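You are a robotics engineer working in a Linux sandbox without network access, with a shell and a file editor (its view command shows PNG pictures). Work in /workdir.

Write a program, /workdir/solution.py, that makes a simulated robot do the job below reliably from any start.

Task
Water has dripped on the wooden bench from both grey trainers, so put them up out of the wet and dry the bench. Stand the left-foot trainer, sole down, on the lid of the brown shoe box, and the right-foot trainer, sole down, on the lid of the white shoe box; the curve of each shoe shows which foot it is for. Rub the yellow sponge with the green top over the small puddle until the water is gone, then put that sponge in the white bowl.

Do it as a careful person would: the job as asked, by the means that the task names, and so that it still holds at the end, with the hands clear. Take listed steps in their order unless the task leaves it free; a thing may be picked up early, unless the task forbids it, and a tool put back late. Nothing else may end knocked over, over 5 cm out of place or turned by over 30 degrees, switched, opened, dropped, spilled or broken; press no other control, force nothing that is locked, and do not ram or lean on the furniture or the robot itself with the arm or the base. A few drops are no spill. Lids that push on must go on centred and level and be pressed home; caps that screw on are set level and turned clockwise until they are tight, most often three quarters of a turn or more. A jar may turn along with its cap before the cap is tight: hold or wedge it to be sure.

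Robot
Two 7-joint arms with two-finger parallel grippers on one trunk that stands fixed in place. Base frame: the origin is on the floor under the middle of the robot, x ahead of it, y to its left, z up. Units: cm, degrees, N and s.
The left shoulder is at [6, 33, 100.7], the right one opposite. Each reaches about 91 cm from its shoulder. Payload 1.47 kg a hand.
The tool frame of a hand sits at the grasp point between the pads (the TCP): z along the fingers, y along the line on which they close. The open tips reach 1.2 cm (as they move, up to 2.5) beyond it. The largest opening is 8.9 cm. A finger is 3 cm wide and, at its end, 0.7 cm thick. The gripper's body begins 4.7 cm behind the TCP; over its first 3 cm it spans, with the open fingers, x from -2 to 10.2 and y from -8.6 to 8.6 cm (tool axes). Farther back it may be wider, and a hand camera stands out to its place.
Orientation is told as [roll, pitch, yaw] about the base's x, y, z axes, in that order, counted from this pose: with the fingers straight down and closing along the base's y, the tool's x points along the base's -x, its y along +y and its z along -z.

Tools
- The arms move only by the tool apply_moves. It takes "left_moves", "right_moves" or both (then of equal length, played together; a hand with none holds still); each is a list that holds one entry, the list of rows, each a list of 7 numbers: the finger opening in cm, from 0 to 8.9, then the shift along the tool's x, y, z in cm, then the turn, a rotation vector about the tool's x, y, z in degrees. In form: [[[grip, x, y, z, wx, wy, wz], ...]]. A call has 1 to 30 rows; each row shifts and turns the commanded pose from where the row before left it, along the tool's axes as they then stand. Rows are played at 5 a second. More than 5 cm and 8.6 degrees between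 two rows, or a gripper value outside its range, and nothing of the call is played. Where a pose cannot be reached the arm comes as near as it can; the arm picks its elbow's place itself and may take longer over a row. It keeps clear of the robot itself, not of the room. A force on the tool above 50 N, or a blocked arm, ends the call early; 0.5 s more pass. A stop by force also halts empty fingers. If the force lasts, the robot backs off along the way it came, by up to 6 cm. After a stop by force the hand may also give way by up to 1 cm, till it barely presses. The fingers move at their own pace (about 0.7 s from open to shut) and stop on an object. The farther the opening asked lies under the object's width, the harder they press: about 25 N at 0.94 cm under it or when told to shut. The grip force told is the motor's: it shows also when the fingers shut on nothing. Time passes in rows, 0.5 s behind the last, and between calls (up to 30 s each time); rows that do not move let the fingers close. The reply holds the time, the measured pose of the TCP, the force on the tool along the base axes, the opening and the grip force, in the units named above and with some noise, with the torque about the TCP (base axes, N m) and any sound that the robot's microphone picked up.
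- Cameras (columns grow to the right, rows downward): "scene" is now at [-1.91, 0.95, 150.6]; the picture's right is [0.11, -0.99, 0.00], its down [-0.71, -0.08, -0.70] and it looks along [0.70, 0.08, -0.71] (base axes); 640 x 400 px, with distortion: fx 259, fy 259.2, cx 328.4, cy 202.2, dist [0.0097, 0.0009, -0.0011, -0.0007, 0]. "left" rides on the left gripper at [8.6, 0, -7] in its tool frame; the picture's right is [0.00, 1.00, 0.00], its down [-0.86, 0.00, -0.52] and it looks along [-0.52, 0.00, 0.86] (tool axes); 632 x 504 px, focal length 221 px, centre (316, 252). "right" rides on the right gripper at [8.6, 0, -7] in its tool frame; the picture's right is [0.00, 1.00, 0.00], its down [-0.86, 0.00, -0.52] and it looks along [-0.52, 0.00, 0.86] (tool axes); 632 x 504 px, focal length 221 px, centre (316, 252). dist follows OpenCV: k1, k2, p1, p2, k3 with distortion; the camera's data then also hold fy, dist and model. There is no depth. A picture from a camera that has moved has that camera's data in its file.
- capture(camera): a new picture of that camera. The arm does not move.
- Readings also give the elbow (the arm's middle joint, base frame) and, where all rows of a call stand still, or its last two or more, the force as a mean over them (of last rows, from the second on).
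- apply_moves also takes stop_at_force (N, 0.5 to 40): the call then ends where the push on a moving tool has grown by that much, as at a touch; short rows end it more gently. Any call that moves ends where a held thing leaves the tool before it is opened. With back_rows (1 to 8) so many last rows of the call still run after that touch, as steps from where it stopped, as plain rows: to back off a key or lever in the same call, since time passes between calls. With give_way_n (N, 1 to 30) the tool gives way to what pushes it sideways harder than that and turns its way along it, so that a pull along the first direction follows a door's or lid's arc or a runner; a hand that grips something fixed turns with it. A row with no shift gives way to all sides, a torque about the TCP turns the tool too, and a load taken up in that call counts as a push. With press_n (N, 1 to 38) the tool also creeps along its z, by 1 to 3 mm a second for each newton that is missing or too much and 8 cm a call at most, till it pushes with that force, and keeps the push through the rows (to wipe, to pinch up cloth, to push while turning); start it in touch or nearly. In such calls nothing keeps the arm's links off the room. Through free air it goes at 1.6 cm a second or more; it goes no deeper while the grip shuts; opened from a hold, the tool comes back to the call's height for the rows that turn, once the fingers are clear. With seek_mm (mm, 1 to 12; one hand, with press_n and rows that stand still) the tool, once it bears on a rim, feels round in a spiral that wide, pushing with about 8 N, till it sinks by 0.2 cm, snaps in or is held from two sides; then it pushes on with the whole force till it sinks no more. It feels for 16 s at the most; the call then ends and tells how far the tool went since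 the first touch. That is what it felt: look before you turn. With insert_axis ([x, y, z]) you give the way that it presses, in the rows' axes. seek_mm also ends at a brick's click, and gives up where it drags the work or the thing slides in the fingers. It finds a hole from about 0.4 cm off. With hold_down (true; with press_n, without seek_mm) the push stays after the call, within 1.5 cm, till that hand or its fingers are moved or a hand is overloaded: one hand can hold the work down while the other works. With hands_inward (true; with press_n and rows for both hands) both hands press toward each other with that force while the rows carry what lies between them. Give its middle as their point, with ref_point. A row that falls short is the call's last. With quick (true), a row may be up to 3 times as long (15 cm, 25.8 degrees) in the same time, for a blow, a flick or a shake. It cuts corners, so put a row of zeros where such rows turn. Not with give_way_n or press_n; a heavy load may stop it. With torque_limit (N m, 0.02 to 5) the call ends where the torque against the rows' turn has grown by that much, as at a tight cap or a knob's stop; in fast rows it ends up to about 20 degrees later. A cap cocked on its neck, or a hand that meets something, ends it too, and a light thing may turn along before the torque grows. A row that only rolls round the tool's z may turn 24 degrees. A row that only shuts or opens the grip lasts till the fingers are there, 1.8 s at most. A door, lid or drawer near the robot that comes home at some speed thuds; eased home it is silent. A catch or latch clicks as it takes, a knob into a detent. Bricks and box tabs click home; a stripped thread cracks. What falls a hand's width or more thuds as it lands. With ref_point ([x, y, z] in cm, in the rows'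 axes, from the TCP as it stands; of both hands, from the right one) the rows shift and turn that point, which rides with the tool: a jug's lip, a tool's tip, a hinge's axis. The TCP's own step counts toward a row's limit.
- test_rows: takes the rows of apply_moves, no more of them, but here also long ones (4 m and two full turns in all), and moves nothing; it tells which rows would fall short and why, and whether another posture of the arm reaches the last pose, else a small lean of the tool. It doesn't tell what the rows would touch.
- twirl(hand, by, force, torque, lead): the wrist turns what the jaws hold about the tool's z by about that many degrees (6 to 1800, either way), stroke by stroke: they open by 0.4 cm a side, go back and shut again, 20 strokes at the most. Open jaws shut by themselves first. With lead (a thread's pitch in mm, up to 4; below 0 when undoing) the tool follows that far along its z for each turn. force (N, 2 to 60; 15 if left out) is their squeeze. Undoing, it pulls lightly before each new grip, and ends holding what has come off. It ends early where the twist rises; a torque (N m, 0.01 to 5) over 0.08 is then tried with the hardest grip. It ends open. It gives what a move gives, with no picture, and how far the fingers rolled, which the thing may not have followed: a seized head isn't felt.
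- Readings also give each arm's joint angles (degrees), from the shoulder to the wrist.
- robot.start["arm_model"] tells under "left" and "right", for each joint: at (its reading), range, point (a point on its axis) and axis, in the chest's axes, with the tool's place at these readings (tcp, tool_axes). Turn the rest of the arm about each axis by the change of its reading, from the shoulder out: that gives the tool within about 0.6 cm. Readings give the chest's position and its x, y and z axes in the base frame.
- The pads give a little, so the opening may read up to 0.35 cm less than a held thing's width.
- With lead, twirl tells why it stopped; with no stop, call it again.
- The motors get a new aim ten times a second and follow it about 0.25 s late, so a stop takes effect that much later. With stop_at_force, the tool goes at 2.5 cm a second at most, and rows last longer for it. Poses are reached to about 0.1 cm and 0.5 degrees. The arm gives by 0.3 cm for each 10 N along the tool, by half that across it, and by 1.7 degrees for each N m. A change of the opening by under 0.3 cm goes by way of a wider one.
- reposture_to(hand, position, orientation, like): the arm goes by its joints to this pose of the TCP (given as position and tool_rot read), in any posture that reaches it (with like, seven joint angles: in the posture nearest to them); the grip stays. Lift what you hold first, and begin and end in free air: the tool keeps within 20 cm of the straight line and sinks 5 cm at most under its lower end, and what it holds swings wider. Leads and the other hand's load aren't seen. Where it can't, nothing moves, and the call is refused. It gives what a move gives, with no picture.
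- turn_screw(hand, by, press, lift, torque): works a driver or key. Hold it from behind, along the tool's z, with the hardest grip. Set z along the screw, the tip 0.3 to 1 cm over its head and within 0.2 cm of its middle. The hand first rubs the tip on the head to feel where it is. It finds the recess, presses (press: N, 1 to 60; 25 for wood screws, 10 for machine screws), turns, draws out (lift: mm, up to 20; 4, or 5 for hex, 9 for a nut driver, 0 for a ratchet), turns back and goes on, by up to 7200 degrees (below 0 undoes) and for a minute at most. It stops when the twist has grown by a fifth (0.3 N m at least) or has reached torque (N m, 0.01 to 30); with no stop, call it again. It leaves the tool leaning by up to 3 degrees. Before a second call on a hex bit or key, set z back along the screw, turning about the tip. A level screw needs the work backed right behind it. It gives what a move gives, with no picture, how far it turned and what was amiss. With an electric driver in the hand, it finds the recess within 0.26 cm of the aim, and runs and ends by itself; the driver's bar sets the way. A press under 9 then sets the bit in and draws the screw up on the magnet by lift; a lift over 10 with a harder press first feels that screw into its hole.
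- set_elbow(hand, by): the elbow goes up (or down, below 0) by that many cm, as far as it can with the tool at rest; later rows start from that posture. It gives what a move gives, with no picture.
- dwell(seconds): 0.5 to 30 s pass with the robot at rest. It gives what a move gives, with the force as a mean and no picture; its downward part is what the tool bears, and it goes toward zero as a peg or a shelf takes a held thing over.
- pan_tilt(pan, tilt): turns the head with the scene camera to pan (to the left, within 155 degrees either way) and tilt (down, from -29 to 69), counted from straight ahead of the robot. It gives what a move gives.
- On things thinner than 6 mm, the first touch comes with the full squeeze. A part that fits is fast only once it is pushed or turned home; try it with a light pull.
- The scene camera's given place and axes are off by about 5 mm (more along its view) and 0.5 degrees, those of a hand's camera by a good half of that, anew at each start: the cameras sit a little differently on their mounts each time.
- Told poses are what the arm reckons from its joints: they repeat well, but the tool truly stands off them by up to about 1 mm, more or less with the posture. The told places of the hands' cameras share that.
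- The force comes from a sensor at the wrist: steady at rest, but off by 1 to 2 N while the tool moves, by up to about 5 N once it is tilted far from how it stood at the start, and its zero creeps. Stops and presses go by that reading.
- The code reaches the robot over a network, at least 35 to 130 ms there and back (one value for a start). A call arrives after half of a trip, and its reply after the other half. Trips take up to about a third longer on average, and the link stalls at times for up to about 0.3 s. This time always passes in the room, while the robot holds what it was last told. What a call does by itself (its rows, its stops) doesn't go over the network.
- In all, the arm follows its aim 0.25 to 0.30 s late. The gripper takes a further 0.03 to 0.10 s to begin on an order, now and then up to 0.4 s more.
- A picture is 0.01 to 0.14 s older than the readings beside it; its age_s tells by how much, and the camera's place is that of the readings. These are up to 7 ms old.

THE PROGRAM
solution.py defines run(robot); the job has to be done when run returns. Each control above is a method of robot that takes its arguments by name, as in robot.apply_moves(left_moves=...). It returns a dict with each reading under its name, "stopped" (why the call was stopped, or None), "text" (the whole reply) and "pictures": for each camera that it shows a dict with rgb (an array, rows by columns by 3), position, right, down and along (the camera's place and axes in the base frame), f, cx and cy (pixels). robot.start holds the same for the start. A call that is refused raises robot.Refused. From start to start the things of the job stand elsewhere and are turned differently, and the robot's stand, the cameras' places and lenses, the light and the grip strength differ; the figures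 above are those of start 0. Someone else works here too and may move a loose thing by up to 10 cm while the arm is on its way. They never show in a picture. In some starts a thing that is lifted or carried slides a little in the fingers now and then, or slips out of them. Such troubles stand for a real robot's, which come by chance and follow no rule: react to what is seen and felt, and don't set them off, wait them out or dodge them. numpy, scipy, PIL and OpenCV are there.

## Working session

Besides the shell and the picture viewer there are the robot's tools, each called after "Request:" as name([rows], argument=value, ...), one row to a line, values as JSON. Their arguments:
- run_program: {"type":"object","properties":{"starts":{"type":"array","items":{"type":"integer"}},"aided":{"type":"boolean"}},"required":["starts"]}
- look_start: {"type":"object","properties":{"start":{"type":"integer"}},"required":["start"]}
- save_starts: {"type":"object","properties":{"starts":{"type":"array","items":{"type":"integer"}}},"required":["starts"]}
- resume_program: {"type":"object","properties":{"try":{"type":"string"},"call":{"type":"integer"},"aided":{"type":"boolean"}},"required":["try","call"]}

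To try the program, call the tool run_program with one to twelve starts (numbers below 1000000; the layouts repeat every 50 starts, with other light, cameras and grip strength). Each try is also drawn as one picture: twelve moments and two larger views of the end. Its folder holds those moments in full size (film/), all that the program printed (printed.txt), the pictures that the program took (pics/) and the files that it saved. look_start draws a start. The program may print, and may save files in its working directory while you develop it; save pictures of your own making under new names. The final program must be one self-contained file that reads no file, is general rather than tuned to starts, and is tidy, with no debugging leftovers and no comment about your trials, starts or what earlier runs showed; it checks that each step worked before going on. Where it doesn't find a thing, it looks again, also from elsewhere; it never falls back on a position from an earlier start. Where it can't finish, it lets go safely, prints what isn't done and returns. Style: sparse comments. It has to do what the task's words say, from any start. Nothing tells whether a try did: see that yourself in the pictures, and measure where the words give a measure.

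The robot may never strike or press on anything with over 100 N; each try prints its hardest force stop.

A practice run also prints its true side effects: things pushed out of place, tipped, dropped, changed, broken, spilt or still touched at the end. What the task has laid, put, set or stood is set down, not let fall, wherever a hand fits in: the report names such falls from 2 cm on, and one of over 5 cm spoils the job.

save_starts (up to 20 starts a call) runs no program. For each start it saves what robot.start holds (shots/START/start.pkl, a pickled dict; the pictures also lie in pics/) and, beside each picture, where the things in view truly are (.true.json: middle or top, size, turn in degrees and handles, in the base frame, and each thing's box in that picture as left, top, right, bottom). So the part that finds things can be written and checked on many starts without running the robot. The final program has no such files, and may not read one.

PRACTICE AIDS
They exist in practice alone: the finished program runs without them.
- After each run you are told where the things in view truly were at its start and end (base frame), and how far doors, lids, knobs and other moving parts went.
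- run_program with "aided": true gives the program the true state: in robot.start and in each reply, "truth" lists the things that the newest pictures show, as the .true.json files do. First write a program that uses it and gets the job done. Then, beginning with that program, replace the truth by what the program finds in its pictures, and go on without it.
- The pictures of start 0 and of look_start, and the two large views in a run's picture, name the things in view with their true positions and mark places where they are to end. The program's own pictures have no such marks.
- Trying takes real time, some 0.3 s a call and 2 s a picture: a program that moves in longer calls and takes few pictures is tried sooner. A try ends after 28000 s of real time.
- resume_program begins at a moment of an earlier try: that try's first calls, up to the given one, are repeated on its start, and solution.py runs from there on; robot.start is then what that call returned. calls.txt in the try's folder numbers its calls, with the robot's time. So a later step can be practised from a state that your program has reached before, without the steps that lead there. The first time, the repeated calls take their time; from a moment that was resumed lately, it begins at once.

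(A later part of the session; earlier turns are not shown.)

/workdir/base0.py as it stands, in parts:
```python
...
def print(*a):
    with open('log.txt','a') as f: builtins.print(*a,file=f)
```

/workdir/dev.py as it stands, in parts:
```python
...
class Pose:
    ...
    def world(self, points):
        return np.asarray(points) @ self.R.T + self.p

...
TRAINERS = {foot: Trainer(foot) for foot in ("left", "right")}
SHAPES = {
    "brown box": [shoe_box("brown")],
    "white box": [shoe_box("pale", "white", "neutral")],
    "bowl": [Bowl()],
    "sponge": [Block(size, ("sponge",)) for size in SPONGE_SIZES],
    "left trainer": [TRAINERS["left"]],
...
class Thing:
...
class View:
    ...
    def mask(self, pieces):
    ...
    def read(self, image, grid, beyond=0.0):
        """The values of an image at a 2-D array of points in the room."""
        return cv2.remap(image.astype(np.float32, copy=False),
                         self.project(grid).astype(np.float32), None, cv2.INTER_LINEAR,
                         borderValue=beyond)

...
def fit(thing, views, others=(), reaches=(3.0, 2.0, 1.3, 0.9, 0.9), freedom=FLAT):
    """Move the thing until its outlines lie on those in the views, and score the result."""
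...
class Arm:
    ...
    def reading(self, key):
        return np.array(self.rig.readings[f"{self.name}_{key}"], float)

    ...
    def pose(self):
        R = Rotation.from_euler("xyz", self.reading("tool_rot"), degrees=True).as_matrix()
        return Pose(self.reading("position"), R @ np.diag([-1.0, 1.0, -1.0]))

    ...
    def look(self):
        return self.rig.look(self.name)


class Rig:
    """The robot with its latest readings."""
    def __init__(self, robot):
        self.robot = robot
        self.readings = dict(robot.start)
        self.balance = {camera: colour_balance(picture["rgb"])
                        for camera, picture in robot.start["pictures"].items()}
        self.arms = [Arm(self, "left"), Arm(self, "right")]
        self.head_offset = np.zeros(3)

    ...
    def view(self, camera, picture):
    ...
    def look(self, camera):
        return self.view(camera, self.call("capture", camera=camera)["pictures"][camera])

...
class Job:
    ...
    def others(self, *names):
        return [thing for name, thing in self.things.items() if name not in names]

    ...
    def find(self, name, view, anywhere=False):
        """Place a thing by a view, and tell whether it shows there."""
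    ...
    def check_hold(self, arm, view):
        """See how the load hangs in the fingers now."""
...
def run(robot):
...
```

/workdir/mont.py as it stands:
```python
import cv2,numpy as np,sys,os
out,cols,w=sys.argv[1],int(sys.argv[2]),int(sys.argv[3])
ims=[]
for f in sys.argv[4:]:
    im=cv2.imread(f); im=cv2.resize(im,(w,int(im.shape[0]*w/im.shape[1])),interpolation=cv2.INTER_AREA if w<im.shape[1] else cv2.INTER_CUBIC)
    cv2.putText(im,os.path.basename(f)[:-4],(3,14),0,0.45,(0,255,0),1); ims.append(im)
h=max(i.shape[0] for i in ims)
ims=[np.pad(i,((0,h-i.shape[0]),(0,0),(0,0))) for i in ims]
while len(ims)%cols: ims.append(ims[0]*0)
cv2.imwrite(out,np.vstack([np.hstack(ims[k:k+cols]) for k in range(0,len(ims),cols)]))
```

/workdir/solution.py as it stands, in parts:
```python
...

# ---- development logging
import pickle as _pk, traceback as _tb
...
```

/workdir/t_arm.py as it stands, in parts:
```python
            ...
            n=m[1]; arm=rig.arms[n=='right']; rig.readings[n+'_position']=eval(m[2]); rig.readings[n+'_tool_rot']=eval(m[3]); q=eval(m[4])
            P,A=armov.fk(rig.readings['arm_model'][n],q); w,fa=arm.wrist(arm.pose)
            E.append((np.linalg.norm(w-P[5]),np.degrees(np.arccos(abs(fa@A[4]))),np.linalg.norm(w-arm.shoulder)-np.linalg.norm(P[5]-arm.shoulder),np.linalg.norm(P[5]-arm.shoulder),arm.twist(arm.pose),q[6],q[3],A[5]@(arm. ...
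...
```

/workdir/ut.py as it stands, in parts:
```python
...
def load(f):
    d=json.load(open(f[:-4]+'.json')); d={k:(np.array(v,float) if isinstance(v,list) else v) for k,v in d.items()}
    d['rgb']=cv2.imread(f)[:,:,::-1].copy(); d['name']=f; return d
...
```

Request:
run_program(starts=[50,54,60,69], aided=true)

```text
start 50: the program ran to its end; ended at 159 s after 74 calls; force stops 0; side effects: sponge is still touched; picture: runs/011_start50/film.png
truly, at the start (base frame, cm): trainer middle [54.4, 46.4, 83.8], turned -3.0 degrees; box lid middle [82.0, 31.0, 88.2], turned -90.0 degrees; trainer middle [53.7, -34.5, 83.8], turned -166.0 degrees; box lid middle [82.0, -23.0, 88.2], turned -90.0 degrees; sponge middle [70.4, 7.2, 79.6]; serving bowl middle [85.0, 4.0, 82.0], turned -90.0 degrees
truly, at the end (base frame, cm): trainer middle [81.5, 29.8, 95.7], turned -157.0 degrees; box lid middle [82.0, 31.0, 88.1], turned -90.0 degrees; trainer middle [80.2, -22.9, 95.8], turned -14.0 degrees; box lid middle [82.0, -23.0, 88.2], turned -90.0 degrees; sponge middle [54.6, 18.5, 93.1]; serving bowl middle [85.0, 4.0, 82.0], turned -90.0 degrees; shoelace middle [82.3, 27.8, 96.5]; shoe box middle [82.0, 31.0, 83.8], turned -90.0 degrees; middle drawer of the bench middle [64.0, 10.0, 65.3], slid to 0.0 (shut 0.0, open 36.0)
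truly, parts that move: left drawer of the bench slides from 0 (shut) to 360 (open) mm: 0 at the start, 0 to 0 on the way, 0 at the end; middle drawer of the bench slides from 0 (shut) to 360 (open) mm: 0 at the start, 0 to 0 on the way, 0 at the end; spray bottle trigger turns from 0 (shut) to 20 (open) degrees: -0 at the start, -0 to -0 on the way, -0 at the end; right drawer of the bench slides from 0 (shut) to 360 (open) mm: 0 at the start, 0 to 0 on the way, 0 at the end
Setback: the fingers meet something at the right trainer.
Setback: the sponge does not lie as it seemed.
Setback: the sponge does not lie as it seemed.
lution.py", line 1249, in run
    steps[0][2]()
    ~~~~~~~~~~~^^
  File "solution.py", line 1138, in use_sponge
    self.wipe(arm)
    ~~~~~~~~~^^^^^
  File "solution.py", line 1192, in wipe
    shifts = strokes(hand @ arm.load.pose, water)
  File "solution.py", line 899, in strokes
    spots = sponge.pose.local(water)
            ^^^^^^^^^^^
AttributeError: 'Pose' object has no attribute 'pose'

start 54: the program ran to its end; ended at 173 s after 88 calls; force stops 0; side effects: sponge is still touched; picture: runs/011_start54/film.png
truly, at the start (base frame, cm): trainer middle [53.2, 30.5, 83.8], turned -60.0 degrees; box lid middle [82.0, 21.0, 88.2], turned -90.0 degrees; trainer middle [55.1, -51.7, 83.8], turned 154.0 degrees; box lid middle [82.0, -33.0, 88.2], turned -90.0 degrees; sponge middle [65.4, 5.3, 79.6]; serving bowl middle [85.0, -6.0, 82.0], turned -90.0 degrees; shoelace middle [54.6, 31.2, 84.9]
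truly, at the end (base frame, cm): trainer middle [82.2, 21.4, 95.7], turned -160.0 degrees; box lid middle [82.0, 21.0, 88.1], turned -90.0 degrees; trainer middle [80.5, -31.3, 95.8], turned -22.0 degrees; box lid middle [82.0, -33.0, 88.2], turned -90.0 degrees; sponge middle [55.2, -20.6, 93.3]; serving bowl middle [85.0, -6.0, 82.0], turned -90.0 degrees; shoelace middle [82.4, -26.0, 95.3]; shoe box middle [82.0, -33.0, 83.8], turned -90.0 degrees; middle drawer of the bench middle [64.0, 0.0, 65.3], slid to 0.0 (shut 0.0, open 36.0); right drawer of the bench middle [64.0, -49.5, 65.3], slid to 0.0 (shut 0.0, open 36.0)
truly, parts that move: middle drawer of the bench slides from 0 (shut) to 360 (open) mm: 0 at the start, 0 to 0 on the way, 0 at the end; left drawer of the bench slides from 0 (shut) to 360 (open) mm: 0 at the start, 0 to 0 on the way, 0 at the end; spray bottle trigger turns from 0 (shut) to 20 (open) degrees: -0 at the start, -0 to -0 on the way, -0 at the end; right drawer of the bench slides from 0 (shut) to 360 (open) mm: 0 at the start, 0 to 0 on the way, 0 at the end
Setback: the brown box is out of sight.
Setback: the fingers meet something at the left trainer.
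Setback: the brown box is out of sight.
lution.py", line 1249, in run
    steps[0][2]()
    ~~~~~~~~~~~^^
  File "solution.py", line 1138, in use_sponge
    self.wipe(arm)
    ~~~~~~~~~^^^^^
  File "solution.py", line 1192, in wipe
    shifts = strokes(hand @ arm.load.pose, water)
  File "solution.py", line 899, in strokes
    spots = sponge.pose.local(water)
            ^^^^^^^^^^^
AttributeError: 'Pose' object has no attribute 'pose'

start 60: the program ran to its end; ended at 552 s after 244 calls; force stops 0; side effects: none; picture: runs/011_start60/film.png
truly, at the start (base frame, cm): trainer middle [32.3, 37.1, 83.8], turned -3.0 degrees; box lid middle [62.0, 31.0, 88.2], turned -90.0 degrees; trainer middle [26.4, -30.4, 83.8], turned 177.0 degrees; box lid middle [62.0, -23.0, 88.2], turned -90.0 degrees; sponge middle [47.0, 9.6, 79.6]; serving bowl middle [87.3, 2.1, 82.0], turned 87.0 degrees; shoelace middle [32.4, 38.8, 84.9]; shoelace middle [26.5, -35.7, 83.8]
truly, at the end (base frame, cm): trainer middle [62.2, 31.4, 95.7], turned 180.0 degrees; box lid middle [62.0, 31.0, 88.1], turned -90.0 degrees; trainer middle [64.0, -22.7, 96.0], turned 2.0 degrees; box lid middle [63.9, -22.3, 88.2], turned -90.0 degrees; sponge middle [35.7, 4.4, 79.6]; serving bowl middle [87.3, 2.1, 82.0], turned 87.0 degrees; nail brush middle [35.0, 75.0, 79.7], turned -90.0 degrees
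truly, parts that move: middle drawer of the bench slides from 0 (shut) to 360 (open) mm: 0 at the start, 0 to 0 on the way, 0 at the end; left drawer of the bench slides from 0 (shut) to 360 (open) mm: 0 at the start, 0 to 0 on the way, 0 at the end; spray bottle trigger turns from 0 (shut) to 20 (open) degrees: -0 at the start, -0 to -0 on the way, -0 at the end; right drawer of the bench slides from 0 (shut) to 360 (open) mm: 0 at the start, 0 to 0 on the way, 0 at the end
Setback: the puddle's place is hidden.
Setback: the puddle's place is hidden.
Setback: the puddle's place is hidden.
Setback: the puddle's place is hidden.
Setback: the puddle's place is hidden.
Setback: the puddle's place is hidden.
Setback: the puddle's place is hidden.
Setback: the puddle's place is hidden.
Setback: the puddle's place is hidden.
Setback: the puddle's place is hidden.
Setback: the puddle's place is hidden.
Setback: the puddle's place is hidden.
Setback: the puddle's place is hidden.
Setback: the puddle's place is hidden.
Not done: the puddle is not wiped up; the sponge is not in the bowl.

start 69: the program ran to its end; ended at 102 s after 52 calls; force stops 0; side effects: sponge is still touched; picture: runs/011_start69/film.png
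truly, at the start (base frame, cm): trainer middle [38.1, 35.4, 83.8], turned 12.0 degrees; box lid middle [67.0, 26.0, 88.2], turned -90.0 degrees; trainer middle [40.0, -33.4, 83.8], turned -168.0 degrees; box lid middle [67.0, -28.0, 88.2], turned -90.0 degrees; sponge middle [68.8, -1.3, 79.6]; serving bowl middle [89.8, -3.5, 82.0], turned -7.0 degrees; shoelace middle [37.8, 37.0, 84.9]
truly, at the end (base frame, cm): trainer middle [68.7, 24.8, 95.7], turned 174.0 degrees; box lid middle [67.1, 25.9, 88.1], turned -90.0 degrees; trainer middle [67.3, -28.7, 95.9], turned -2.0 degrees; box lid middle [67.1, -27.9, 88.2], turned -90.0 degrees; sponge middle [40.3, -16.2, 93.0]; serving bowl middle [89.8, -3.5, 82.0], turned -7.0 degrees; shoelace middle [66.6, -24.2, 94.9]; shoe box middle [67.1, -27.9, 83.8], turned -90.0 degrees; middle drawer of the bench middle [49.0, 5.0, 65.3], slid to 0.0 (shut 0.0, open 36.0); right drawer of the bench middle [49.0, -44.5, 65.3], slid to 0.0 (shut 0.0, open 36.0); nail brush middle [40.0, 70.0, 79.7], turned -90.0 degrees
truly, parts that move: middle drawer of the bench slides from 0 (shut) to 360 (open) mm: 0 at the start, 0 to 0 on the way, 0 at the end; left drawer of the bench slides from 0 (shut) to 360 (open) mm: 0 at the start, 0 to 0 on the way, 0 at the end; spray bottle trigger turns from 0 (shut) to 20 (open) degrees: -0 at the start, -0 to -0 on the way, -0 at the end; right drawer of the bench slides from 0 (shut) to 360 (open) mm: 0 at the start, 0 to 0 on the way, 0 at the end
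lution.py", line 1249, in run
    steps[0][2]()
    ~~~~~~~~~~~^^
  File "solution.py", line 1138, in use_sponge
    self.wipe(arm)
    ~~~~~~~~~^^^^^
  File "solution.py", line 1192, in wipe
    shifts = strokes(hand @ arm.load.pose, water)
  File "solution.py", line 899, in strokes
    spots = sponge.pose.local(water)
            ^^^^^^^^^^^
AttributeError: 'Pose' object has no attribute 'pose'
```

```bash
cd /workdir; cat > lg.sh <<'EOF'
sed -E 's/ ?(left|right) joints allow.*//; s/apply_moves //; s/stopped in row ([0-9]+) \((left|right) hand\): the force on the tool changed.*/TOUCH\1/; s/, /,/g; s/^ +/ /' runs/$1/log.txt | grep -vE 'find.* d0\.[0-3]$'
EOF
sh lg.sh 011_start50 | cut -c1-150
```

```text
#1 6.7s left n30 (30.1 49.3 118.9 h33 t0) F[0.1,0.2,-0.6] o8.88/0.0 right n30 (30.3 -49.2 120.4 h-32 t0) F[0.4,0.7,0.2] o8.88/0.1 
 TRUE trainer [54.4,46.4,83.8] -3.0
 TRUE box lid [82.0,31.0,88.2] -90.0
 TRUE trainer [53.7,-34.5,83.8] -166.0
 TRUE box lid [82.0,-23.0,88.2] -90.0
 TRUE sponge [70.4,7.2,79.6] None
 TRUE serving bowl [85.0,4.0,82.0] -90.0
#2 8.5s left n6 (29.0 56.0 120.0 h75 t0) F[0.2,0.2,-0.2] o8.88/0.0 right n6 (29.1 -56.1 119.9 h-75 t0) F[0.1,0.1,-0.2] o8.88/0.0 
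#3 9.7s pan_tilt 
#4 9.7s scene 
 find brown box ANY (83.1 32.3 78.0 h92 t0) s0.60 v1.00
 find white box ANY (81.7 -22.3 78.0 h89 t0) s0.91 v1.00
 find bowl ANY (84.7 4.9 78.0 h18 t0) s0.94 v1.00
 find sponge ANY (69.0 7.9 78.0 h92 t0) s0.95 v1.00 SIDE
 find left trainer ANY (53.3 -33.6 78.0 h-76 t0) s0.94 v1.00
 find right trainer ANY (55.2 47.8 78.0 h86 t0) s0.92 v1.00
#5 14.8s left n13 (58.3 39.3 100.3 h92 t31) F[-0.3,-0.3,-0.2] o8.88/0.1 
#6 14.8s left 
 find left trainer  (54.4 46.2 78.0 h88 t0) s0.92 v0.90 d0.6
#7 16.7s left n5 (57.7 37.7 90.4 h94 t31) F[-0.2,-0.2,-0.4] o4.99/0.1 
#8 16.7s left 
#9 20.6s left n14 (58.1 39.3 84.5 h94 t31) F[-0.2,0.3,0.0] o4.99/0.0 TOUCH14
#10 21.9s left n1 (58.1 39.2 84.5 h94 t31) F[1.1,-1.9,-0.4] o1.15/27.4 
#11 24.3s left n9 (58.2 39.1 102.5 h94 t31) F[0.2,0.1,-3.3] o1.15/27.8 
 TRUE trainer [54.8,46.3,102.1] -4.0
#12 24.3s left 
 hold (54.5 46.3 96.0 h88 t0) -> (54.8 46.5 96.5 h87 t1) s0.62 v0.48
#13 30.2s left n25 (59.0 35.9 103.3 h-63 t29) F[-0.7,-0.2,-2.9] o1.15/27.8 
 TRUE trainer [65.3,31.0,103.0] -158.0
#14 30.2s left 
 hold (65.8 31.2 97.4 h-67 t6) -> (65.2 32.3 97.4 h-68 t4) s0.82 v0.49
 find brown box  MISS
#15 30.2s scene 
 find brown box  (82.9 31.5 78.0 h90 t0) s0.50 v0.52 d0.4
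#16 32.7s left n7 (75.8 35.1 99.8 h-72 t25) F[0.5,-0.1,-2.5] o1.12/27.9 
 TRUE trainer [81.4,29.5,99.5] -165.0
#17 32.7s scene 
 find brown box  (83.3 31.3 78.0 h92 t0) s0.73 v0.58 d0.4
#18 35.1s left n12 (75.7 35.2 97.3 h-71 t25) F[-0.1,0.2,-3.5] o1.04/27.6 TOUCH8
 TRUE trainer [81.2,29.5,97.1] -166.0
#19 36.3s left n1 (75.8 35.2 97.4 h-72 t25) F[0.2,-0.1,-0.1] o4.96/0.2 
 TRUE trainer [81.5,29.9,95.7] -158.0
#20 39.3s left n12 (66.3 36.2 110.6 h-71 t25) F[0.2,0.3,-0.5] o4.96/0.1 
#21 39.3s left 
 find left trainer  (81.5 29.5 90.0 h-66 t0) s0.57 v0.93 d1.9
#22 45.1s left n24 (29.0 56.0 120.0 h75 t0) F[0.4,-0.1,-0.2] o8.88/0.1 
#23 45.1s scene 
 find brown box  MISS
 find brown box ANY MISS
 find sponge  (68.6 6.7 78.0 h90 t0) s0.97 v1.00 d0.2 SIDE
#24 49.5s right n14 (55.3 -27.2 100.4 h-83 t32) F[0.2,-0.2,0.2] o8.88/0.0 
#25 49.5s right 
 find right trainer  (54.0 -34.8 78.0 h-76 t0) s0.89 v0.91 d1.0
#26 51.4s right n5 (55.3 -25.8 90.4 h-82 t31) F[0.5,-0.1,0.2] o4.99/0.1 
#27 51.4s right 
#28 53.8s right n14 (55.6 -26.2 87.9 h-82 t31) F[0.1,0.2,-0.2] o4.99/0.0 TOUCH8
TROUBLE the fingers meet something at the right trainer
#29 58.1s right n18 (28.9 -56.1 120.0 h-75 t0) F[0.2,0.7,-0.2] o8.88/0.0 
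#30 58.1s scene 
 find brown box  MISS
 find brown box ANY MISS
 find sponge  (68.9 6.7 78.0 h90 t0) s0.99 v1.00 d0.3 SIDE
 find right trainer  (53.2 -34.9 78.0 h-78 t0) s1.01 v1.00 d0.8
#31 62.1s right n12 (47.9 -28.9 100.3 h-72 t32) F[0.3,0.2,0.2] o8.88/0.0 
#32 62.1s right 
 find right trainer  (54.0 -34.9 78.0 h-77 t0) s0.92 v0.90 d0.8
#33 64.0s right n5 (48.7 -27.4 90.4 h-71 t32) F[0.1,0.4,0.1] o4.99/0.1 
#34 64.0s right 
#35 67.6s right n14 (48.6 -29.0 84.3 h-71 t31) F[0.1,0.0,0.1] o4.99/0.0 
#36 68.8s right n1 (48.6 -29.0 84.4 h-71 t31) F[-2.0,0.7,2.0] o1.31/26.9 
 TRUE trainer [54.0,-34.6,84.2] -166.0
#37 71.2s right n9 (48.5 -29.0 102.4 h-71 t31) F[0.1,-0.1,-2.7] o1.31/27.3 
 TRUE trainer [53.9,-34.6,102.1] -166.0
#38 71.2s right 
 hold (53.9 -34.9 95.9 h-77 t0) -> (54.4 -34.9 95.7 h-76 t4) s0.69 v0.49
#39 77.3s right n25 (65.2 -31.5 104.2 h81 t31) F[0.5,0.4,-2.3] o1.31/26.7 
 TRUE trainer [63.5,-23.8,103.5] -16.0
#40 77.3s right 
 hold (63.6 -23.6 97.1 h73 t1) -> (63.4 -23.5 97.1 h74 t1) s0.79 v0.50
 find white box  (81.1 -22.5 78.0 h90 t0) s0.83 v0.56 d1.1
#41 79.7s right n7 (82.1 -30.4 100.4 h82 t32) F[0.6,0.1,-2.1] o1.31/27.1 
 TRUE trainer [80.2,-22.8,99.8] -15.0
#42 79.7s scene 
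 find white box  (81.7 -23.5 78.0 h88 t0) s1.01 v0.58 d1.2
#43 82.7s right n12 (82.1 -30.5 96.4 h82 t32) F[0.6,0.4,-1.6] o1.28/27.0 TOUCH11
 TRUE trainer [80.1,-22.8,95.8] -15.0
#44 83.9s right n1 (82.1 -30.5 96.4 h82 t32) F[0.5,0.4,0.8] o5.04/0.1 
#45 86.9s right n12 (72.0 -31.6 109.4 h82 t32) F[0.3,0.4,0.2] o5.04/0.2 
#46 86.9s right 
#47 92.9s right n25 (29.0 -56.0 120.1 h-75 t0) F[0.5,0.3,0.3] o8.88/0.0 
#48 92.9s scene 
 find brown box  MISS
 find brown box ANY MISS
 find white box  MISS
 find white box ANY MISS
 find sponge  (68.8 6.7 78.0 h90 t0) s0.99 v1.00 d0.1 SIDE
 find right trainer  (78.6 -23.0 90.0 h79 t0) s0.76 v1.00 d1.4
#49 100.4s left n27 (68.9 7.6 99.9 h-90 t22) F[-0.3,0.2,-0.4] o4.96/0.2 
#50 100.4s left 
 find sponge  (70.3 7.3 78.0 h91 t0) s0.70 v1.00 d1.6
TROUBLE the sponge does not lie as it seemed
#51 107.4s left n28 (28.8 55.9 120.0 h75 t0) F[0.0,0.0,-0.5] o8.88/0.0 
#52 107.4s scene 
 find brown box  MISS
 find brown box ANY MISS
 find white box  MISS
 find white box ANY MISS
 find sponge  (70.4 6.9 78.0 h88 t0) s0.96 v1.00 d0.4
#53 113.6s left n20 (71.5 6.8 95.8 h-0 t32) F[0.2,-0.4,-0.7] o8.88/0.0 
#54 113.6s left 
#55 115.9s left n5 (71.5 7.2 86.6 h-0 t32) F[0.3,-0.1,-0.6] o2.03/0.1 
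#56 115.9s left 
#57 119.0s left n9 (71.5 7.2 83.7 h0 t32) F[0.0,0.0,1.8] o2.03/0.1 TOUCH9
#58 121.6s left n10 (64.5 7.2 83.7 h0 t33) F[1.6,-0.4,2.0] o2.03/0.1 
 TRUE sponge [63.7,7.1,79.6] None
#59 123.4s left n6 (64.5 7.1 95.6 h0 t32) F[-0.2,-0.2,-0.4] o2.03/0.0 
#60 123.4s left 
 find sponge  MISS
#61 123.4s scene 
 find sponge  (61.7 6.6 78.0 h90 t0) s0.94 v1.00 d8.8 SIDE
#62 130.7s left n23 (61.7 7.8 100.1 h-90 t33) F[-0.1,-0.1,0.0] o4.96/0.2 
#63 130.7s left 
 find sponge  (63.2 7.2 78.0 h92 t0) s0.73 v1.00 d1.7
TROUBLE the sponge does not lie as it seemed
#64 137.6s left n28 (29.0 56.0 119.9 h75 t0) F[-0.1,-0.5,-0.3] o8.83/0.0 
#65 137.6s scene 
 find brown box  MISS
 find brown box ANY MISS
 find white box  MISS
 find white box ANY MISS
 find sponge  (63.1 6.8 78.0 h89 t0) s0.99 v1.00 d0.4
#66 145.6s left n29 (63.2 8.0 97.5 h-91 t33) F[-0.1,0.2,0.1] o7.76/0.1 
#67 145.6s left 
 find sponge  (63.2 7.2 78.0 h91 t0) s0.78 v1.00 d0.5
#68 147.9s left n5 (63.2 8.4 86.1 h-89 t33) F[0.0,-0.4,0.0] o7.76/0.1 
#69 147.9s left 
#70 151.3s left n11 (63.3 8.5 81.5 h-90 t33) F[0.3,-0.2,-0.1] o7.76/0.0 
#71 153.1s left n1 (63.4 8.5 81.8 h-90 t33) F[-0.1,0.7,3.1] o4.72/6.3 
#72 158.3s left n23 (55.9 19.2 95.5 h-151 t33) F[0.2,0.0,-0.2] o4.67/4.9 
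 TRUE sponge [54.5,18.5,93.1] None
#73 158.3s left 
#74 158.3s scene 
 water 188 [55.3  3.7 78. ] of 194 [54.7  3.8 78. ]
Traceback (most recent call last):
 File "solution.py",line 1295,in run
 try: _run(robot)
 ~~~~^^^^^^^
 File "solution.py",line 1249,in run
 steps[0][2]()
 ~~~~~~~~~~~^^
 File "solution.py",line 1138,in use_sponge
 self.wipe(arm)
 ~~~~~~~~~^^^^^
 File "solution.py",line 1192,in wipe
 shifts = strokes(hand @ arm.load.pose,water)
 File "solution.py",line 899,in strokes
 spots = sponge.pose.local(water)
 ^^^^^^^^^^^
AttributeError: 'Pose' object has no attribute 'pose'
```

View /workdir/runs/011_start50/film.png

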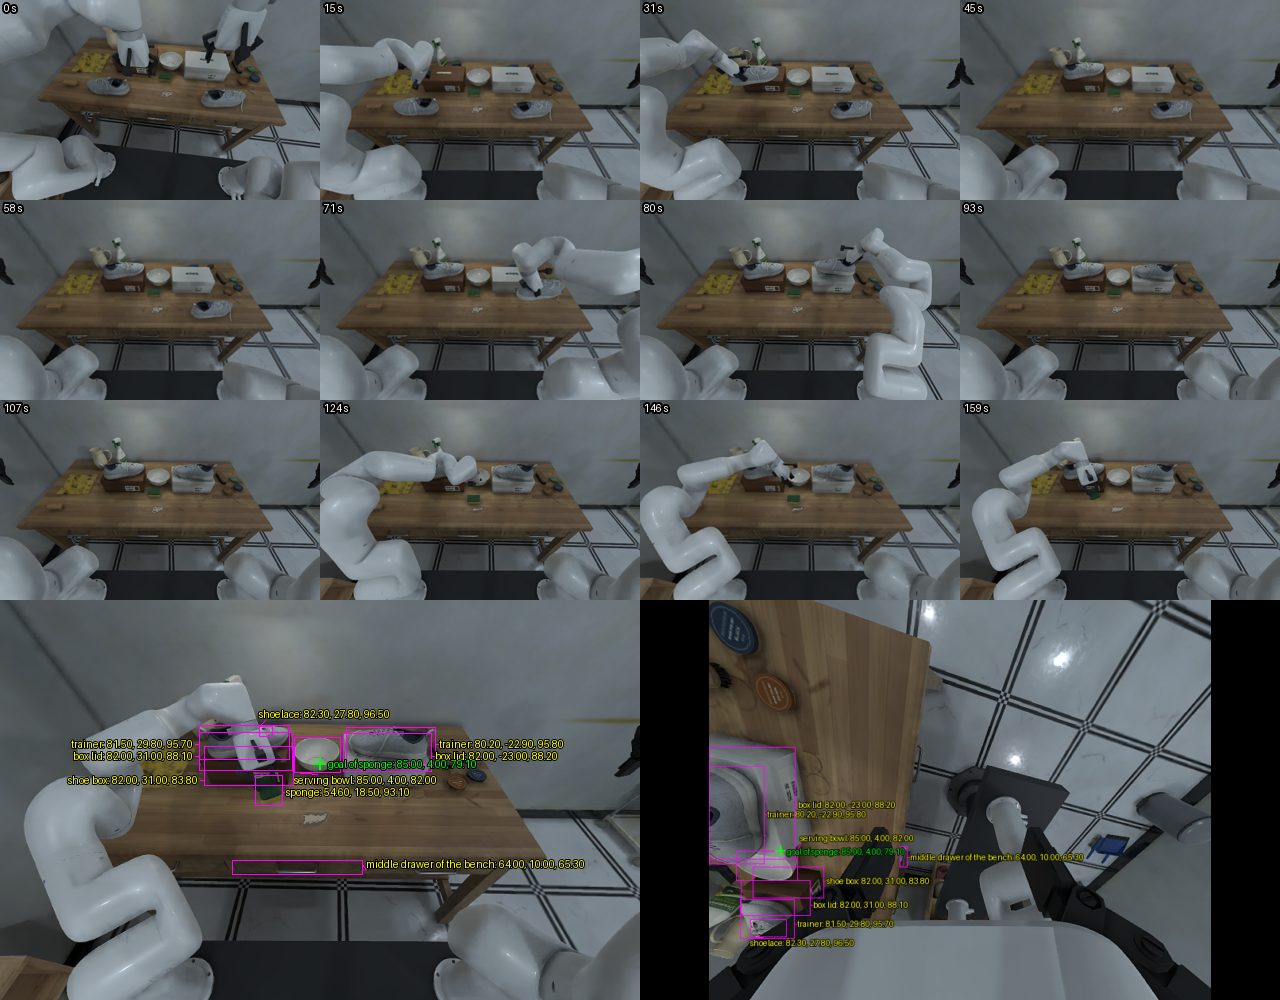

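```bash
cd /workdir && sh lg.sh 011_start54 | sed -n '10,62p' | cut -c1-130; echo; sh lg.sh 011_start60 | grep -v MISS | sed -n '17,92p' | cut -c1-130
```

```text
#4 9.7s scene 
 find brown box ANY (84.1 21.4 78.0 h93 t0) s0.60 v1.00
 find white box ANY (84.1 -33.6 78.0 h90 t0) s0.95 v1.00
 find bowl ANY (86.6 -6.1 78.0 h17 t0) s0.94 v1.00
 find sponge ANY (66.9 5.4 78.0 h0 t0) s0.90 v1.00
 find left trainer ANY (54.3 30.7 78.0 h30 t0) s0.95 v1.00
 find right trainer ANY (56.4 -52.2 78.0 h-118 t0) s0.87 v1.00
#5 15.1s left n13 (49.0 24.0 100.4 h36 t31) F[0.4,0.0,0.3] o8.87/0.1 
#6 15.1s left 
 find left trainer  (53.2 30.4 78.0 h31 t0) s0.80 v0.91 d0.5
#7 17.1s left n5 (47.7 23.1 90.4 h37 t31) F[0.5,0.1,0.1] o5.0/0.0 
#8 17.1s left 
#9 20.8s left n14 (49.5 23.5 84.5 h37 t32) F[0.3,0.3,0.3] o5.0/0.0 
#10 22.0s left n1 (49.5 23.4 84.4 h36 t31) F[-3.8,1.1,7.8] o1.12/27.5 
 TRUE trainer [53.5,30.2,84.1] -61.0
#11 24.4s left n9 (49.2 23.4 102.4 h36 t31) F[0.5,0.1,-2.7] o1.12/28.0 
 TRUE trainer [53.2,30.2,102.1] -61.0
#12 24.4s left 
 hold (53.2 30.4 96.0 h31 t0) -> (53.3 30.4 96.9 h28 t6) s0.67 v0.47
#13 28.7s left n17 (59.3 26.2 103.1 h-58 t31) F[-0.3,0.3,-2.4] o1.12/27.6 
 TRUE trainer [65.7,21.7,102.7] -155.0
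#14 28.7s left 
 hold (65.9 21.7 97.6 h-66 t6) -> (66.0 21.5 97.5 h-65 t7) s0.78 v0.47
 find brown box  MISS
#15 28.7s scene 
 find brown box  MISS
TROUBLE the brown box is out of sight
#16 34.7s left n25 (49.3 23.3 88.3 h36 t32) F[0.0,0.4,-2.3] o1.12/27.3 
 TRUE trainer [53.3,30.1,88.0] -61.0
#17 37.3s left n11 (49.4 23.3 84.5 h36 t31) F[1.1,0.3,0.1] o1.04/27.9 TOUCH10
 TRUE trainer [53.4,30.1,84.2] -62.0
#18 38.5s left n1 (49.3 23.4 84.5 h37 t31) F[0.3,0.1,0.3] o4.97/0.0 
 TRUE trainer [53.3,30.2,83.8] -60.0
#19 42.9s left n19 (29.1 55.9 120.2 h75 t0) F[0.2,-0.2,-0.1] o8.87/0.1 
#20 42.9s scene 
#21 46.7s left n12 (45.6 30.1 100.4 h27 t31) F[0.2,0.0,0.1] o8.87/0.1 
#22 46.7s left 
 find left trainer  (54.0 29.7 78.0 h32 t0) s0.77 v0.90 d0.8
#23 48.7s left n5 (45.0 28.1 90.5 h26 t31) F[0.5,0.1,0.2] o4.97/0.0 
#24 48.7s left 
#25 51.1s left n14 (45.4 28.6 88.1 h26 t32) F[0.5,0.3,0.2] o4.97/0.1 TOUCH8
 TRUE trainer [53.7,30.1,83.8] -58.0
TROUBLE the fingers meet something at the left trainer
#26 55.0s left n16 (28.8 56.1 119.9 h75 t0) F[0.3,0.1,0.0] o8.87/0.1 
#27 55.0s scene 
 find left trainer  (53.6 30.5 78.0 h32 t0) s1.00 v1.00 d0.8
#28 59.2s left n14 (49.8 23.4 100.5 h38 t31) F[0.4,0.0,0.4] o8.87/0.1 
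#29 59.2s left 
 find left trainer  (53.7 29.9 78.0 h33 t0) s0.79 v0.91 d0.6
#30 61.3s left n5 (48.5 22.3 90.3 h39 t31) F[0.6,0.2,-0.2] o4.97/0.2 
#31 61.3s left 
#32 65.1s left n14 (50.2 22.8 84.4 h38 t31) F[0.4,0.4,-0.1] o4.97/0.2 
#33 66.3s left n1 (50.2 22.8 84.4 h38 t31) F[-2.6,1.0,5.1] o1.12/28.0 

#5 15.2s left n11 (28.6 31.0 100.3 h82 t32) F[-0.4,-0.2,0.1] o8.87/0.1 
#6 15.2s left 
 find left trainer  (32.7 37.1 78.0 h88 t0) s0.85 v0.90 d0.6
#7 17.1s left n5 (28.9 28.7 90.5 h82 t31) F[-0.2,0.2,0.1] o5.0/0.2 
#8 17.1s left 
#9 20.9s left n14 (28.6 30.6 84.4 h82 t31) F[-0.2,0.1,0.0] o5.0/0.0 
#10 22.1s left n1 (28.5 30.6 84.5 h82 t31) F[-3.0,0.3,3.4] o1.31/25.2 
 TRUE trainer [32.6,37.2,84.3] -2.0
#11 24.5s left n9 (28.5 30.4 102.5 h82 t31) F[-0.1,0.1,-3.0] o1.27/25.6 
 TRUE trainer [32.5,37.0,102.4] -2.0
#12 24.5s left 
 hold (32.7 37.2 96.1 h88 t0) -> (33.4 37.3 97.2 h88 t4) s0.69 v0.46
#13 31.1s left n29 (50.1 38.4 102.8 h-100 t31) F[-0.2,0.2,-2.4] o1.23/25.1 
 TRUE trainer [46.1,31.7,102.3] 179.0
#14 31.1s left 
 hold (45.7 31.6 97.0 h-92 t1) -> (45.7 31.4 97.1 h-92 t2) s0.76 v0.45
 find brown box  (61.8 31.1 78.0 h90 t0) s0.96 v0.50 d1.0
#15 33.4s left n7 (65.8 38.1 99.4 h-98 t31) F[-0.4,-0.2,-2.3] o1.23/25.9 
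 TRUE trainer [62.1,31.3,98.7] -179.0
#16 33.4s scene 
 find brown box  (63.4 31.7 78.0 h91 t0) s0.79 v0.63 d1.7
#17 35.9s left n12 (65.8 38.1 96.5 h-98 t31) F[0.2,-0.2,-1.9] o1.2/25.4 TOUCH9
 TRUE trainer [62.1,31.3,95.9] -179.0
#18 37.1s left n1 (65.8 38.1 96.5 h-98 t31) F[0.4,-0.3,0.5] o5.0/0.1 
#19 40.1s left n12 (56.1 39.4 109.6 h-98 t31) F[-0.1,0.4,0.0] o5.0/0.0 
#20 40.1s left 
 find left trainer  (61.9 31.5 90.0 h-89 t0) s0.90 v0.89 d0.5
#21 46.3s left n27 (28.9 56.0 120.0 h75 t0) F[-0.4,-0.3,-0.2] o8.87/0.0 
#22 46.3s scene 
 find left trainer  (62.8 32.1 90.0 h-90 t0) s0.81 v1.00 d1.1
#23 50.5s right n13 (23.1 -22.8 100.4 h-88 t32) F[-0.4,0.0,-0.4] o8.87/0.2 
#24 50.5s right 
#25 52.3s right n5 (23.4 -21.4 90.5 h-87 t31) F[0.1,0.2,-0.3] o5.0/0.1 
#26 52.3s right 
#27 56.1s right n14 (22.8 -23.2 84.4 h-87 t31) F[-0.4,0.2,-0.5] o5.0/0.1 
#28 57.3s right n1 (22.8 -23.1 84.4 h-87 t31) F[-0.7,1.5,-0.5] o1.52/25.0 
#29 59.7s right n9 (22.9 -23.0 102.4 h-87 t31) F[-0.2,0.0,-3.3] o1.44/25.3 
 TRUE trainer [26.3,-30.2,102.3] 176.0
#30 59.7s right 
 hold (26.3 -30.3 96.1 h-93 t1) -> (26.9 -29.0 95.9 h-88 t7) s0.58 v0.48
#31 66.4s right n29 (48.8 -29.6 102.9 h93 t39) F[-1.3,0.3,-0.7] o1.37/25.0 
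 TRUE trainer [45.4,-22.3,103.5] -4.0
 TRUE box lid [63.8,-22.3,88.2] -90.0
#32 66.4s right 
 hold (45.2 -22.7 97.1 h90 t1) -> (45.7 -21.4 98.0 h86 t8) s0.79 v0.48
 find white box  (64.4 -22.4 78.0 h90 t0) s0.98 v0.57 d2.2
#33 69.0s right n8 (68.1 -29.4 99.3 h97 t31) F[-0.4,-0.1,-1.6] o1.37/25.0 
 TRUE trainer [64.1,-22.5,98.9] 1.0
#34 69.0s scene 
 find white box  (64.2 -22.1 78.0 h90 t0) s1.02 v0.61 d0.4
#35 71.4s right n12 (68.0 -29.5 96.5 h97 t31) F[-0.6,0.4,-0.2] o1.37/24.8 TOUCH8
 TRUE trainer [64.0,-22.6,96.1] 1.0
#36 72.6s right n1 (68.0 -29.5 96.5 h97 t31) F[-0.6,0.0,0.9] o5.0/0.0 
#37 75.6s right n12 (58.5 -30.9 109.5 h97 t31) F[-0.5,0.4,0.5] o5.0/0.0 
#38 75.6s right 
 find right trainer  (64.6 -22.8 90.0 h89 t0) s0.53 v0.84 d0.5
#39 82.0s right n27 (29.1 -56.0 120.2 h-75 t0) F[0.2,-0.2,0.0] o8.87/0.1 
#40 82.0s scene 
#41 88.5s left n19 (44.3 10.4 97.5 h-6 t43) F[-0.1,0.3,0.4] o7.81/0.1 
#42 88.5s left 
 find sponge  (46.9 9.4 78.0 h-5 t0) s0.73 v1.00 d0.8
#43 90.8s left n5 (44.0 9.7 86.0 h-5 t43) F[-0.1,0.1,0.5] o7.81/0.1 
#44 90.8s left 
#45 94.2s left n11 (43.8 9.6 81.5 h-5 t43) F[-0.3,0.2,0.3] o7.81/0.0 
#46 95.5s left n1 (43.8 9.6 81.6 h-5 t43) F[-1.5,0.6,3.3] o4.81/5.0 
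#47 100.0s left n19 (33.1 21.5 95.5 h-44 t43) F[0.2,0.2,0.2] o4.77/4.4 
 TRUE sponge [35.6,18.9,93.2] None
#48 100.0s left 
#49 100.0s scene 
TROUBLE the puddle's place is hidden
#50 104.0s left n15 (33.2 6.6 85.6 h-44 t43) F[0.0,0.1,0.2] o4.77/4.8 
 TRUE sponge [35.7,4.1,83.2] None
#51 106.6s left n11 (33.3 6.6 81.7 h-44 t43) F[-0.4,0.7,1.7] o4.77/4.7 TOUCH11
 TRUE sponge [35.9,4.1,79.6] None
#52 107.6s left n1 (33.2 6.6 81.6 h-44 t43) F[-0.1,0.0,0.4] o6.95/0.0 
#53 113.9s left n28 (28.9 56.0 120.1 h75 t0) F[-0.2,-0.1,0.1] o8.87/0.0 
```

```bash
cd /workdir && R=runs/011_start50/pics; python3 mont.py v/a.png 4 480 $R/008_left.png $R/027_right.png $R/034_right.png $R/012_left.png $R/014_left.png $R/040_right.png $R/021_left.png $R/050_left.png runs/011_start54/pics/014_left.png runs/011_start54/pics/015_scene.png $R/073_left.png $R/069_left.png
```

```text
[ WARN:0@0.022] global loadsave.cpp:275 findDecoder imread_('runs/011_start50/pics/008_left.png'): can't open/read file: check file path/integrity
Traceback (most recent call last):
  File "/workdir/mont.py", line 5, in <module>
    im=cv2.imread(f); im=cv2.resize(im,(w,int(im.shape[0]*w/im.shape[1])),interpolation=cv2.INTER_AREA if w<im.shape[1] else cv2.INTER_CUBIC)
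                                              ^^^^^^^^
AttributeError: 'NoneType' object has no attribute 'shape'
```

View /workdir/v/a.png

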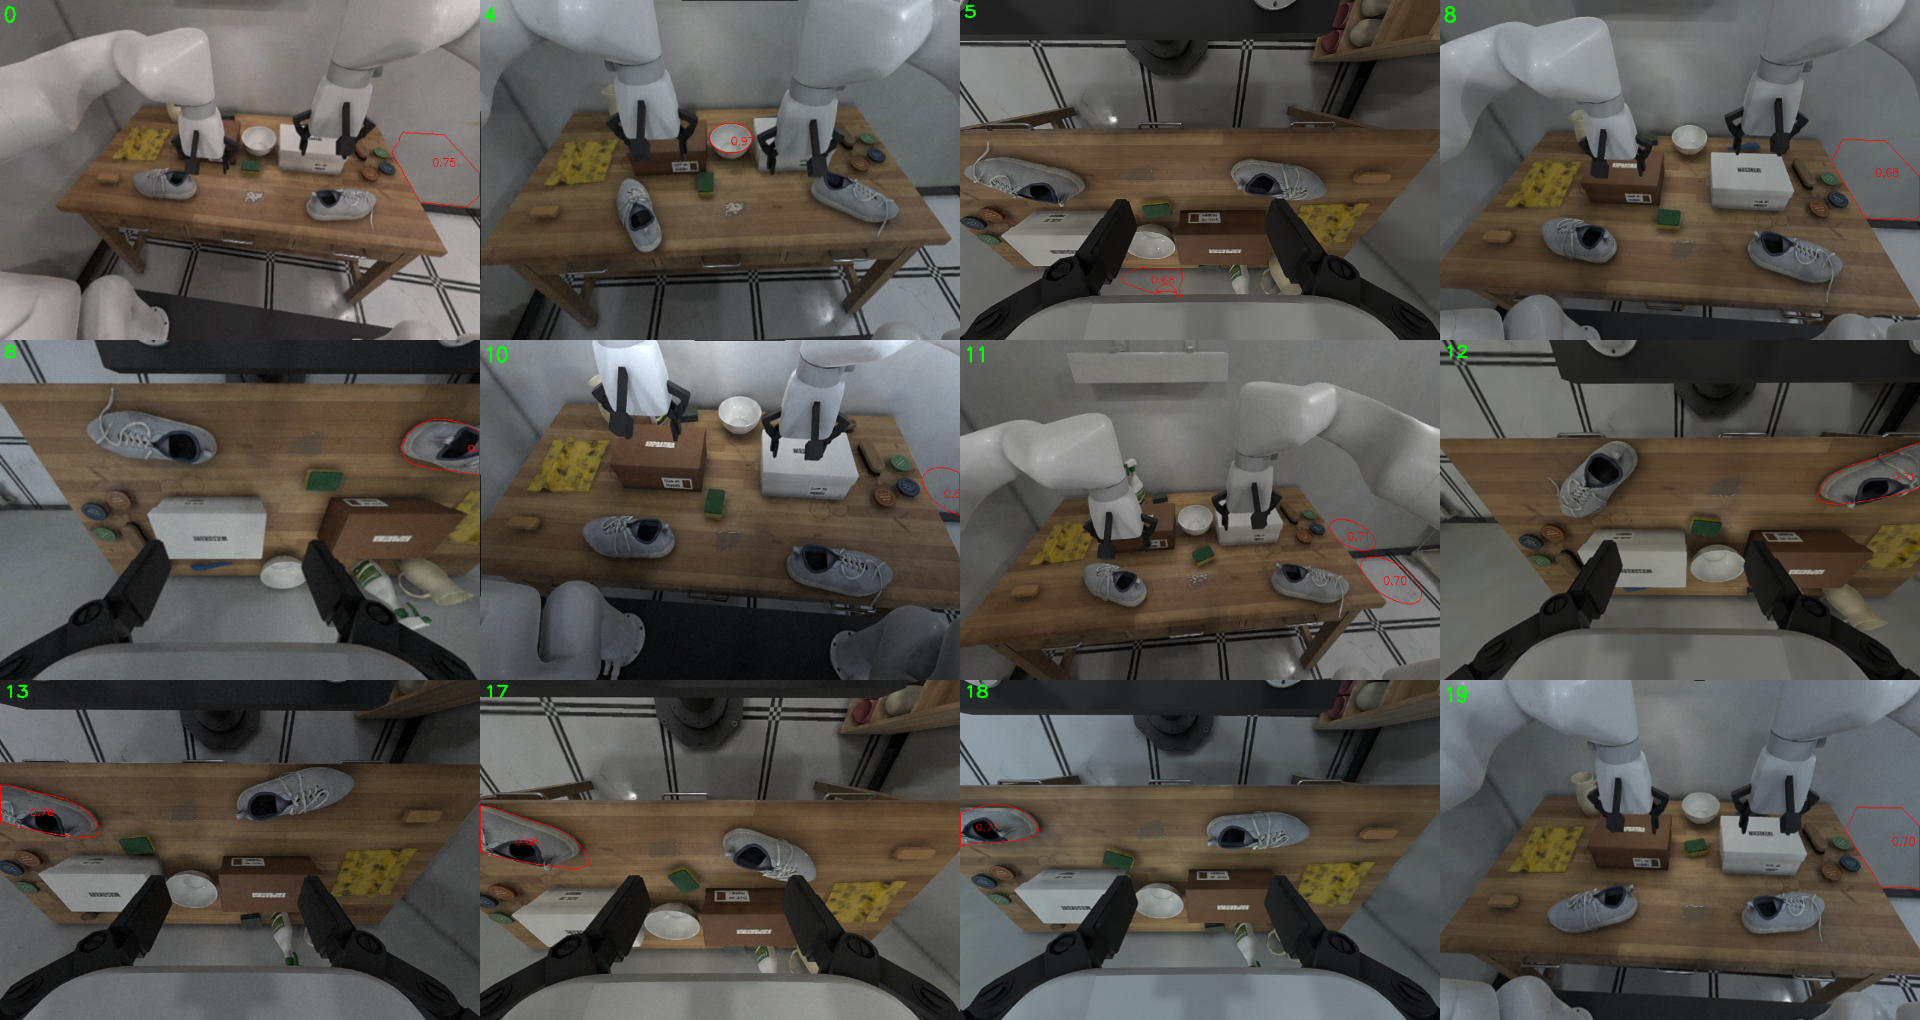

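```bash
cd /workdir && ls runs/011_start50/pics | grep png | head -12 | tr '\n' ' '; ls runs/011_start50; cat > rp.py <<'EOF'
import pickle,glob,os,sys,types,numpy as np,cv2,ut,io,contextlib,re
import dev
def _plain(t): return (getattr(t.shape,'outer',0),tuple(t.shape.size),t.shape.outlines[0][1][0],t.pose.p.copy(),t.pose.R.copy())
def _thing(n,d):
    if d[0]: sh=dev.TRAINERS['left' if d[0]>0 else 'right']
    else: sh=min(dev.SHAPES[n or 'sponge'],key=lambda s:np.abs(np.subtract(s.size,d[1])).sum())
    return dev.Thing(sh,dev.Pose(d[3],d[4]))
class Bot:
    class Refused(Exception): pass
    def __init__(s,run):
        st,s.rec=pickle.load(open(f'runs/{run}/rec.pkl','rb')); s.i=0; s.k=0
        s.files=[f for f in sorted(glob.glob(f'runs/{run}/pics/*.png')) if '/000_' not in f]
        s.start=dict(st,pictures={c:ut.load(f'runs/{run}/pics/000_{c}.png') for c in('scene','left','right')})
    def __getattr__(s,n):
        def f(**k):
            c,k0,r=s.rec[s.i]; s.i+=1; assert c==n and k0.get('camera')==k.get('camera'),(c,n)
            if n=='capture': r=dict(r,pictures={k['camera']:ut.load(s.files[s.k])}); s.k+=1
            return r
        return f
def states(run):
    p=f'runs/{run}/states.pkl'; q=f'v/st_{run}.pkl'
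    for f in(p,q):
        if os.path.exists(f): return pickle.load(open(f,'rb'))
    m=types.ModuleType('m'); sys.modules['m']=m; exec(open(f'runs/{run}/solution.py').read().split('# ---- development')[0],m.__dict__)
    bot=Bot(run); S=[]; look=m.Rig.look
    def lk(self,cam): v=look(self,cam); v.tag=(bot.i,bot.k-1,cam); return v
    m.Rig.look=lk
    def snap(job,kind,name,view,anyw=False): S.append(dict(kind=kind,name=name,any=anyw,tag=view.tag,readings={a:b for a,b in job.rig.readings.items() if a not in('pictures','arm_model')},things={n:_plain(t) for n,t in job.things.items()},loads=[a.load and _plain(a.load) for a in job.arms],offset=job.rig.head_offset.copy(),puddle=job.puddle))
    f0,h0=m.Job.find,m.Job.check_hold
    m.Job.find=lambda j,n,v,anywhere=False:(snap(j,'find',n,v,anywhere),f0(j,n,v,anywhere))[1]
    m.Job.check_hold=lambda j,a,v:(snap(j,'hold',a.name,v),h0(j,a,v))[1]
    try:
        with contextlib.redirect_stdout(io.StringIO()): m.run(bot)
    except Exception as e: print(run,'replay ended',bot.i,len(bot.rec),repr(e)[:80])
    pickle.dump(S,open(q,'wb')); return S
_J={}
def setup(run,s):
    if run not in _J: _J.clear(); b=Bot(run); _J[run]=b,dev.Job(b)
    b,job=_J[run]; job.rig.readings.update(s['readings']); job.rig.head_offset=s['offset']; job.puddle=s['puddle']
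    job.things={n:_thing(n,d) for n,d in s['things'].items()}
    for a,l in zip(job.arms,s['loads']): a.load=l and _thing(None,l)
    pic=ut.load(b.files[s['tag'][1]]); return job,job.rig.view(s['tag'][2],pic),pic['rgb'][...,::-1].copy()
def draw(im,v,t,col):
    for pieces,_ in t.shape.outlines: cv2.drawContours(im,cv2.findContours(v.mask([t.pose.world(p) for p in pieces]),0,1)[0],-1,col,1)
def tile(o,cols,w=480,f='v/a.png'):
    o=[cv2.resize(i,(w,int(w*.78)),interpolation=cv2.INTER_AREA) for i in o]; o+=[o[0]*0]*(-len(o)%cols)
    cv2.imwrite(f,np.vstack([np.hstack(o[i:i+cols]) for i in range(0,len(o),cols)]))
def show(run,call,name=None,maps=()):
    s=[s for s in states(run) if s['tag'][0]==call and name in(None,s['name'])][-1]
    job,v,im=setup(run,s); cv2.drawContours(im,cv2.findContours(v.hidden,1,1)[0],-1,(255,120,0),1)
    if s['kind']=='hold': t=job.check_hold(job.arms[s['name']=='right'],v); ok=True
    else:
        ok=job.find(s['name'],v,s['any']); t=job.things.get(s['name'])
        if t and not ok: t=dev.fit(t,[v],job.others(s['name']))
    if t: draw(im,v,t,(0,255,0) if ok else (0,0,255))
    cv2.putText(im,'%s #%d %s %.2f %.2f'%(run[9:],call,s['name'],t.score if t else 0,t.seen if t else 0),(4,22),0,.7,(0,255,255),2)
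    return [im]+[cv2.cvtColor((255*np.clip(v.maps[m],0,1)).astype(np.uint8),cv2.COLOR_GRAY2BGR) for m in maps]
EOF
python3 - <<'EOF'
from rp import *
a,b,c='011_start50','011_start54','011_start60'
tile(show(a,27)+show(b,24)+show(c,30)+show(c,38)+show(a,14,maps=['brown'])+show(b,14,maps=['brown'])+show(b,15,maps=['brown'])+show(a,50,maps=['sponge']),4)
EOF
```

```text
000_left.png 000_right.png 000_scene.png 005_scene.png 007_left.png 010_left.png 015_left.png 018_left.png 019_scene.png 021_scene.png 026_left.png 029_scene.png calls.txt
film
film.png
log.txt
pics
printed.txt
rec.pkl
solution.py
011_start50 replay ended 74 74 AttributeError("'Pose' object has no attribute 'pose'")
011_start54 replay ended 88 88 AttributeError("'Pose' object has no attribute 'pose'")
```

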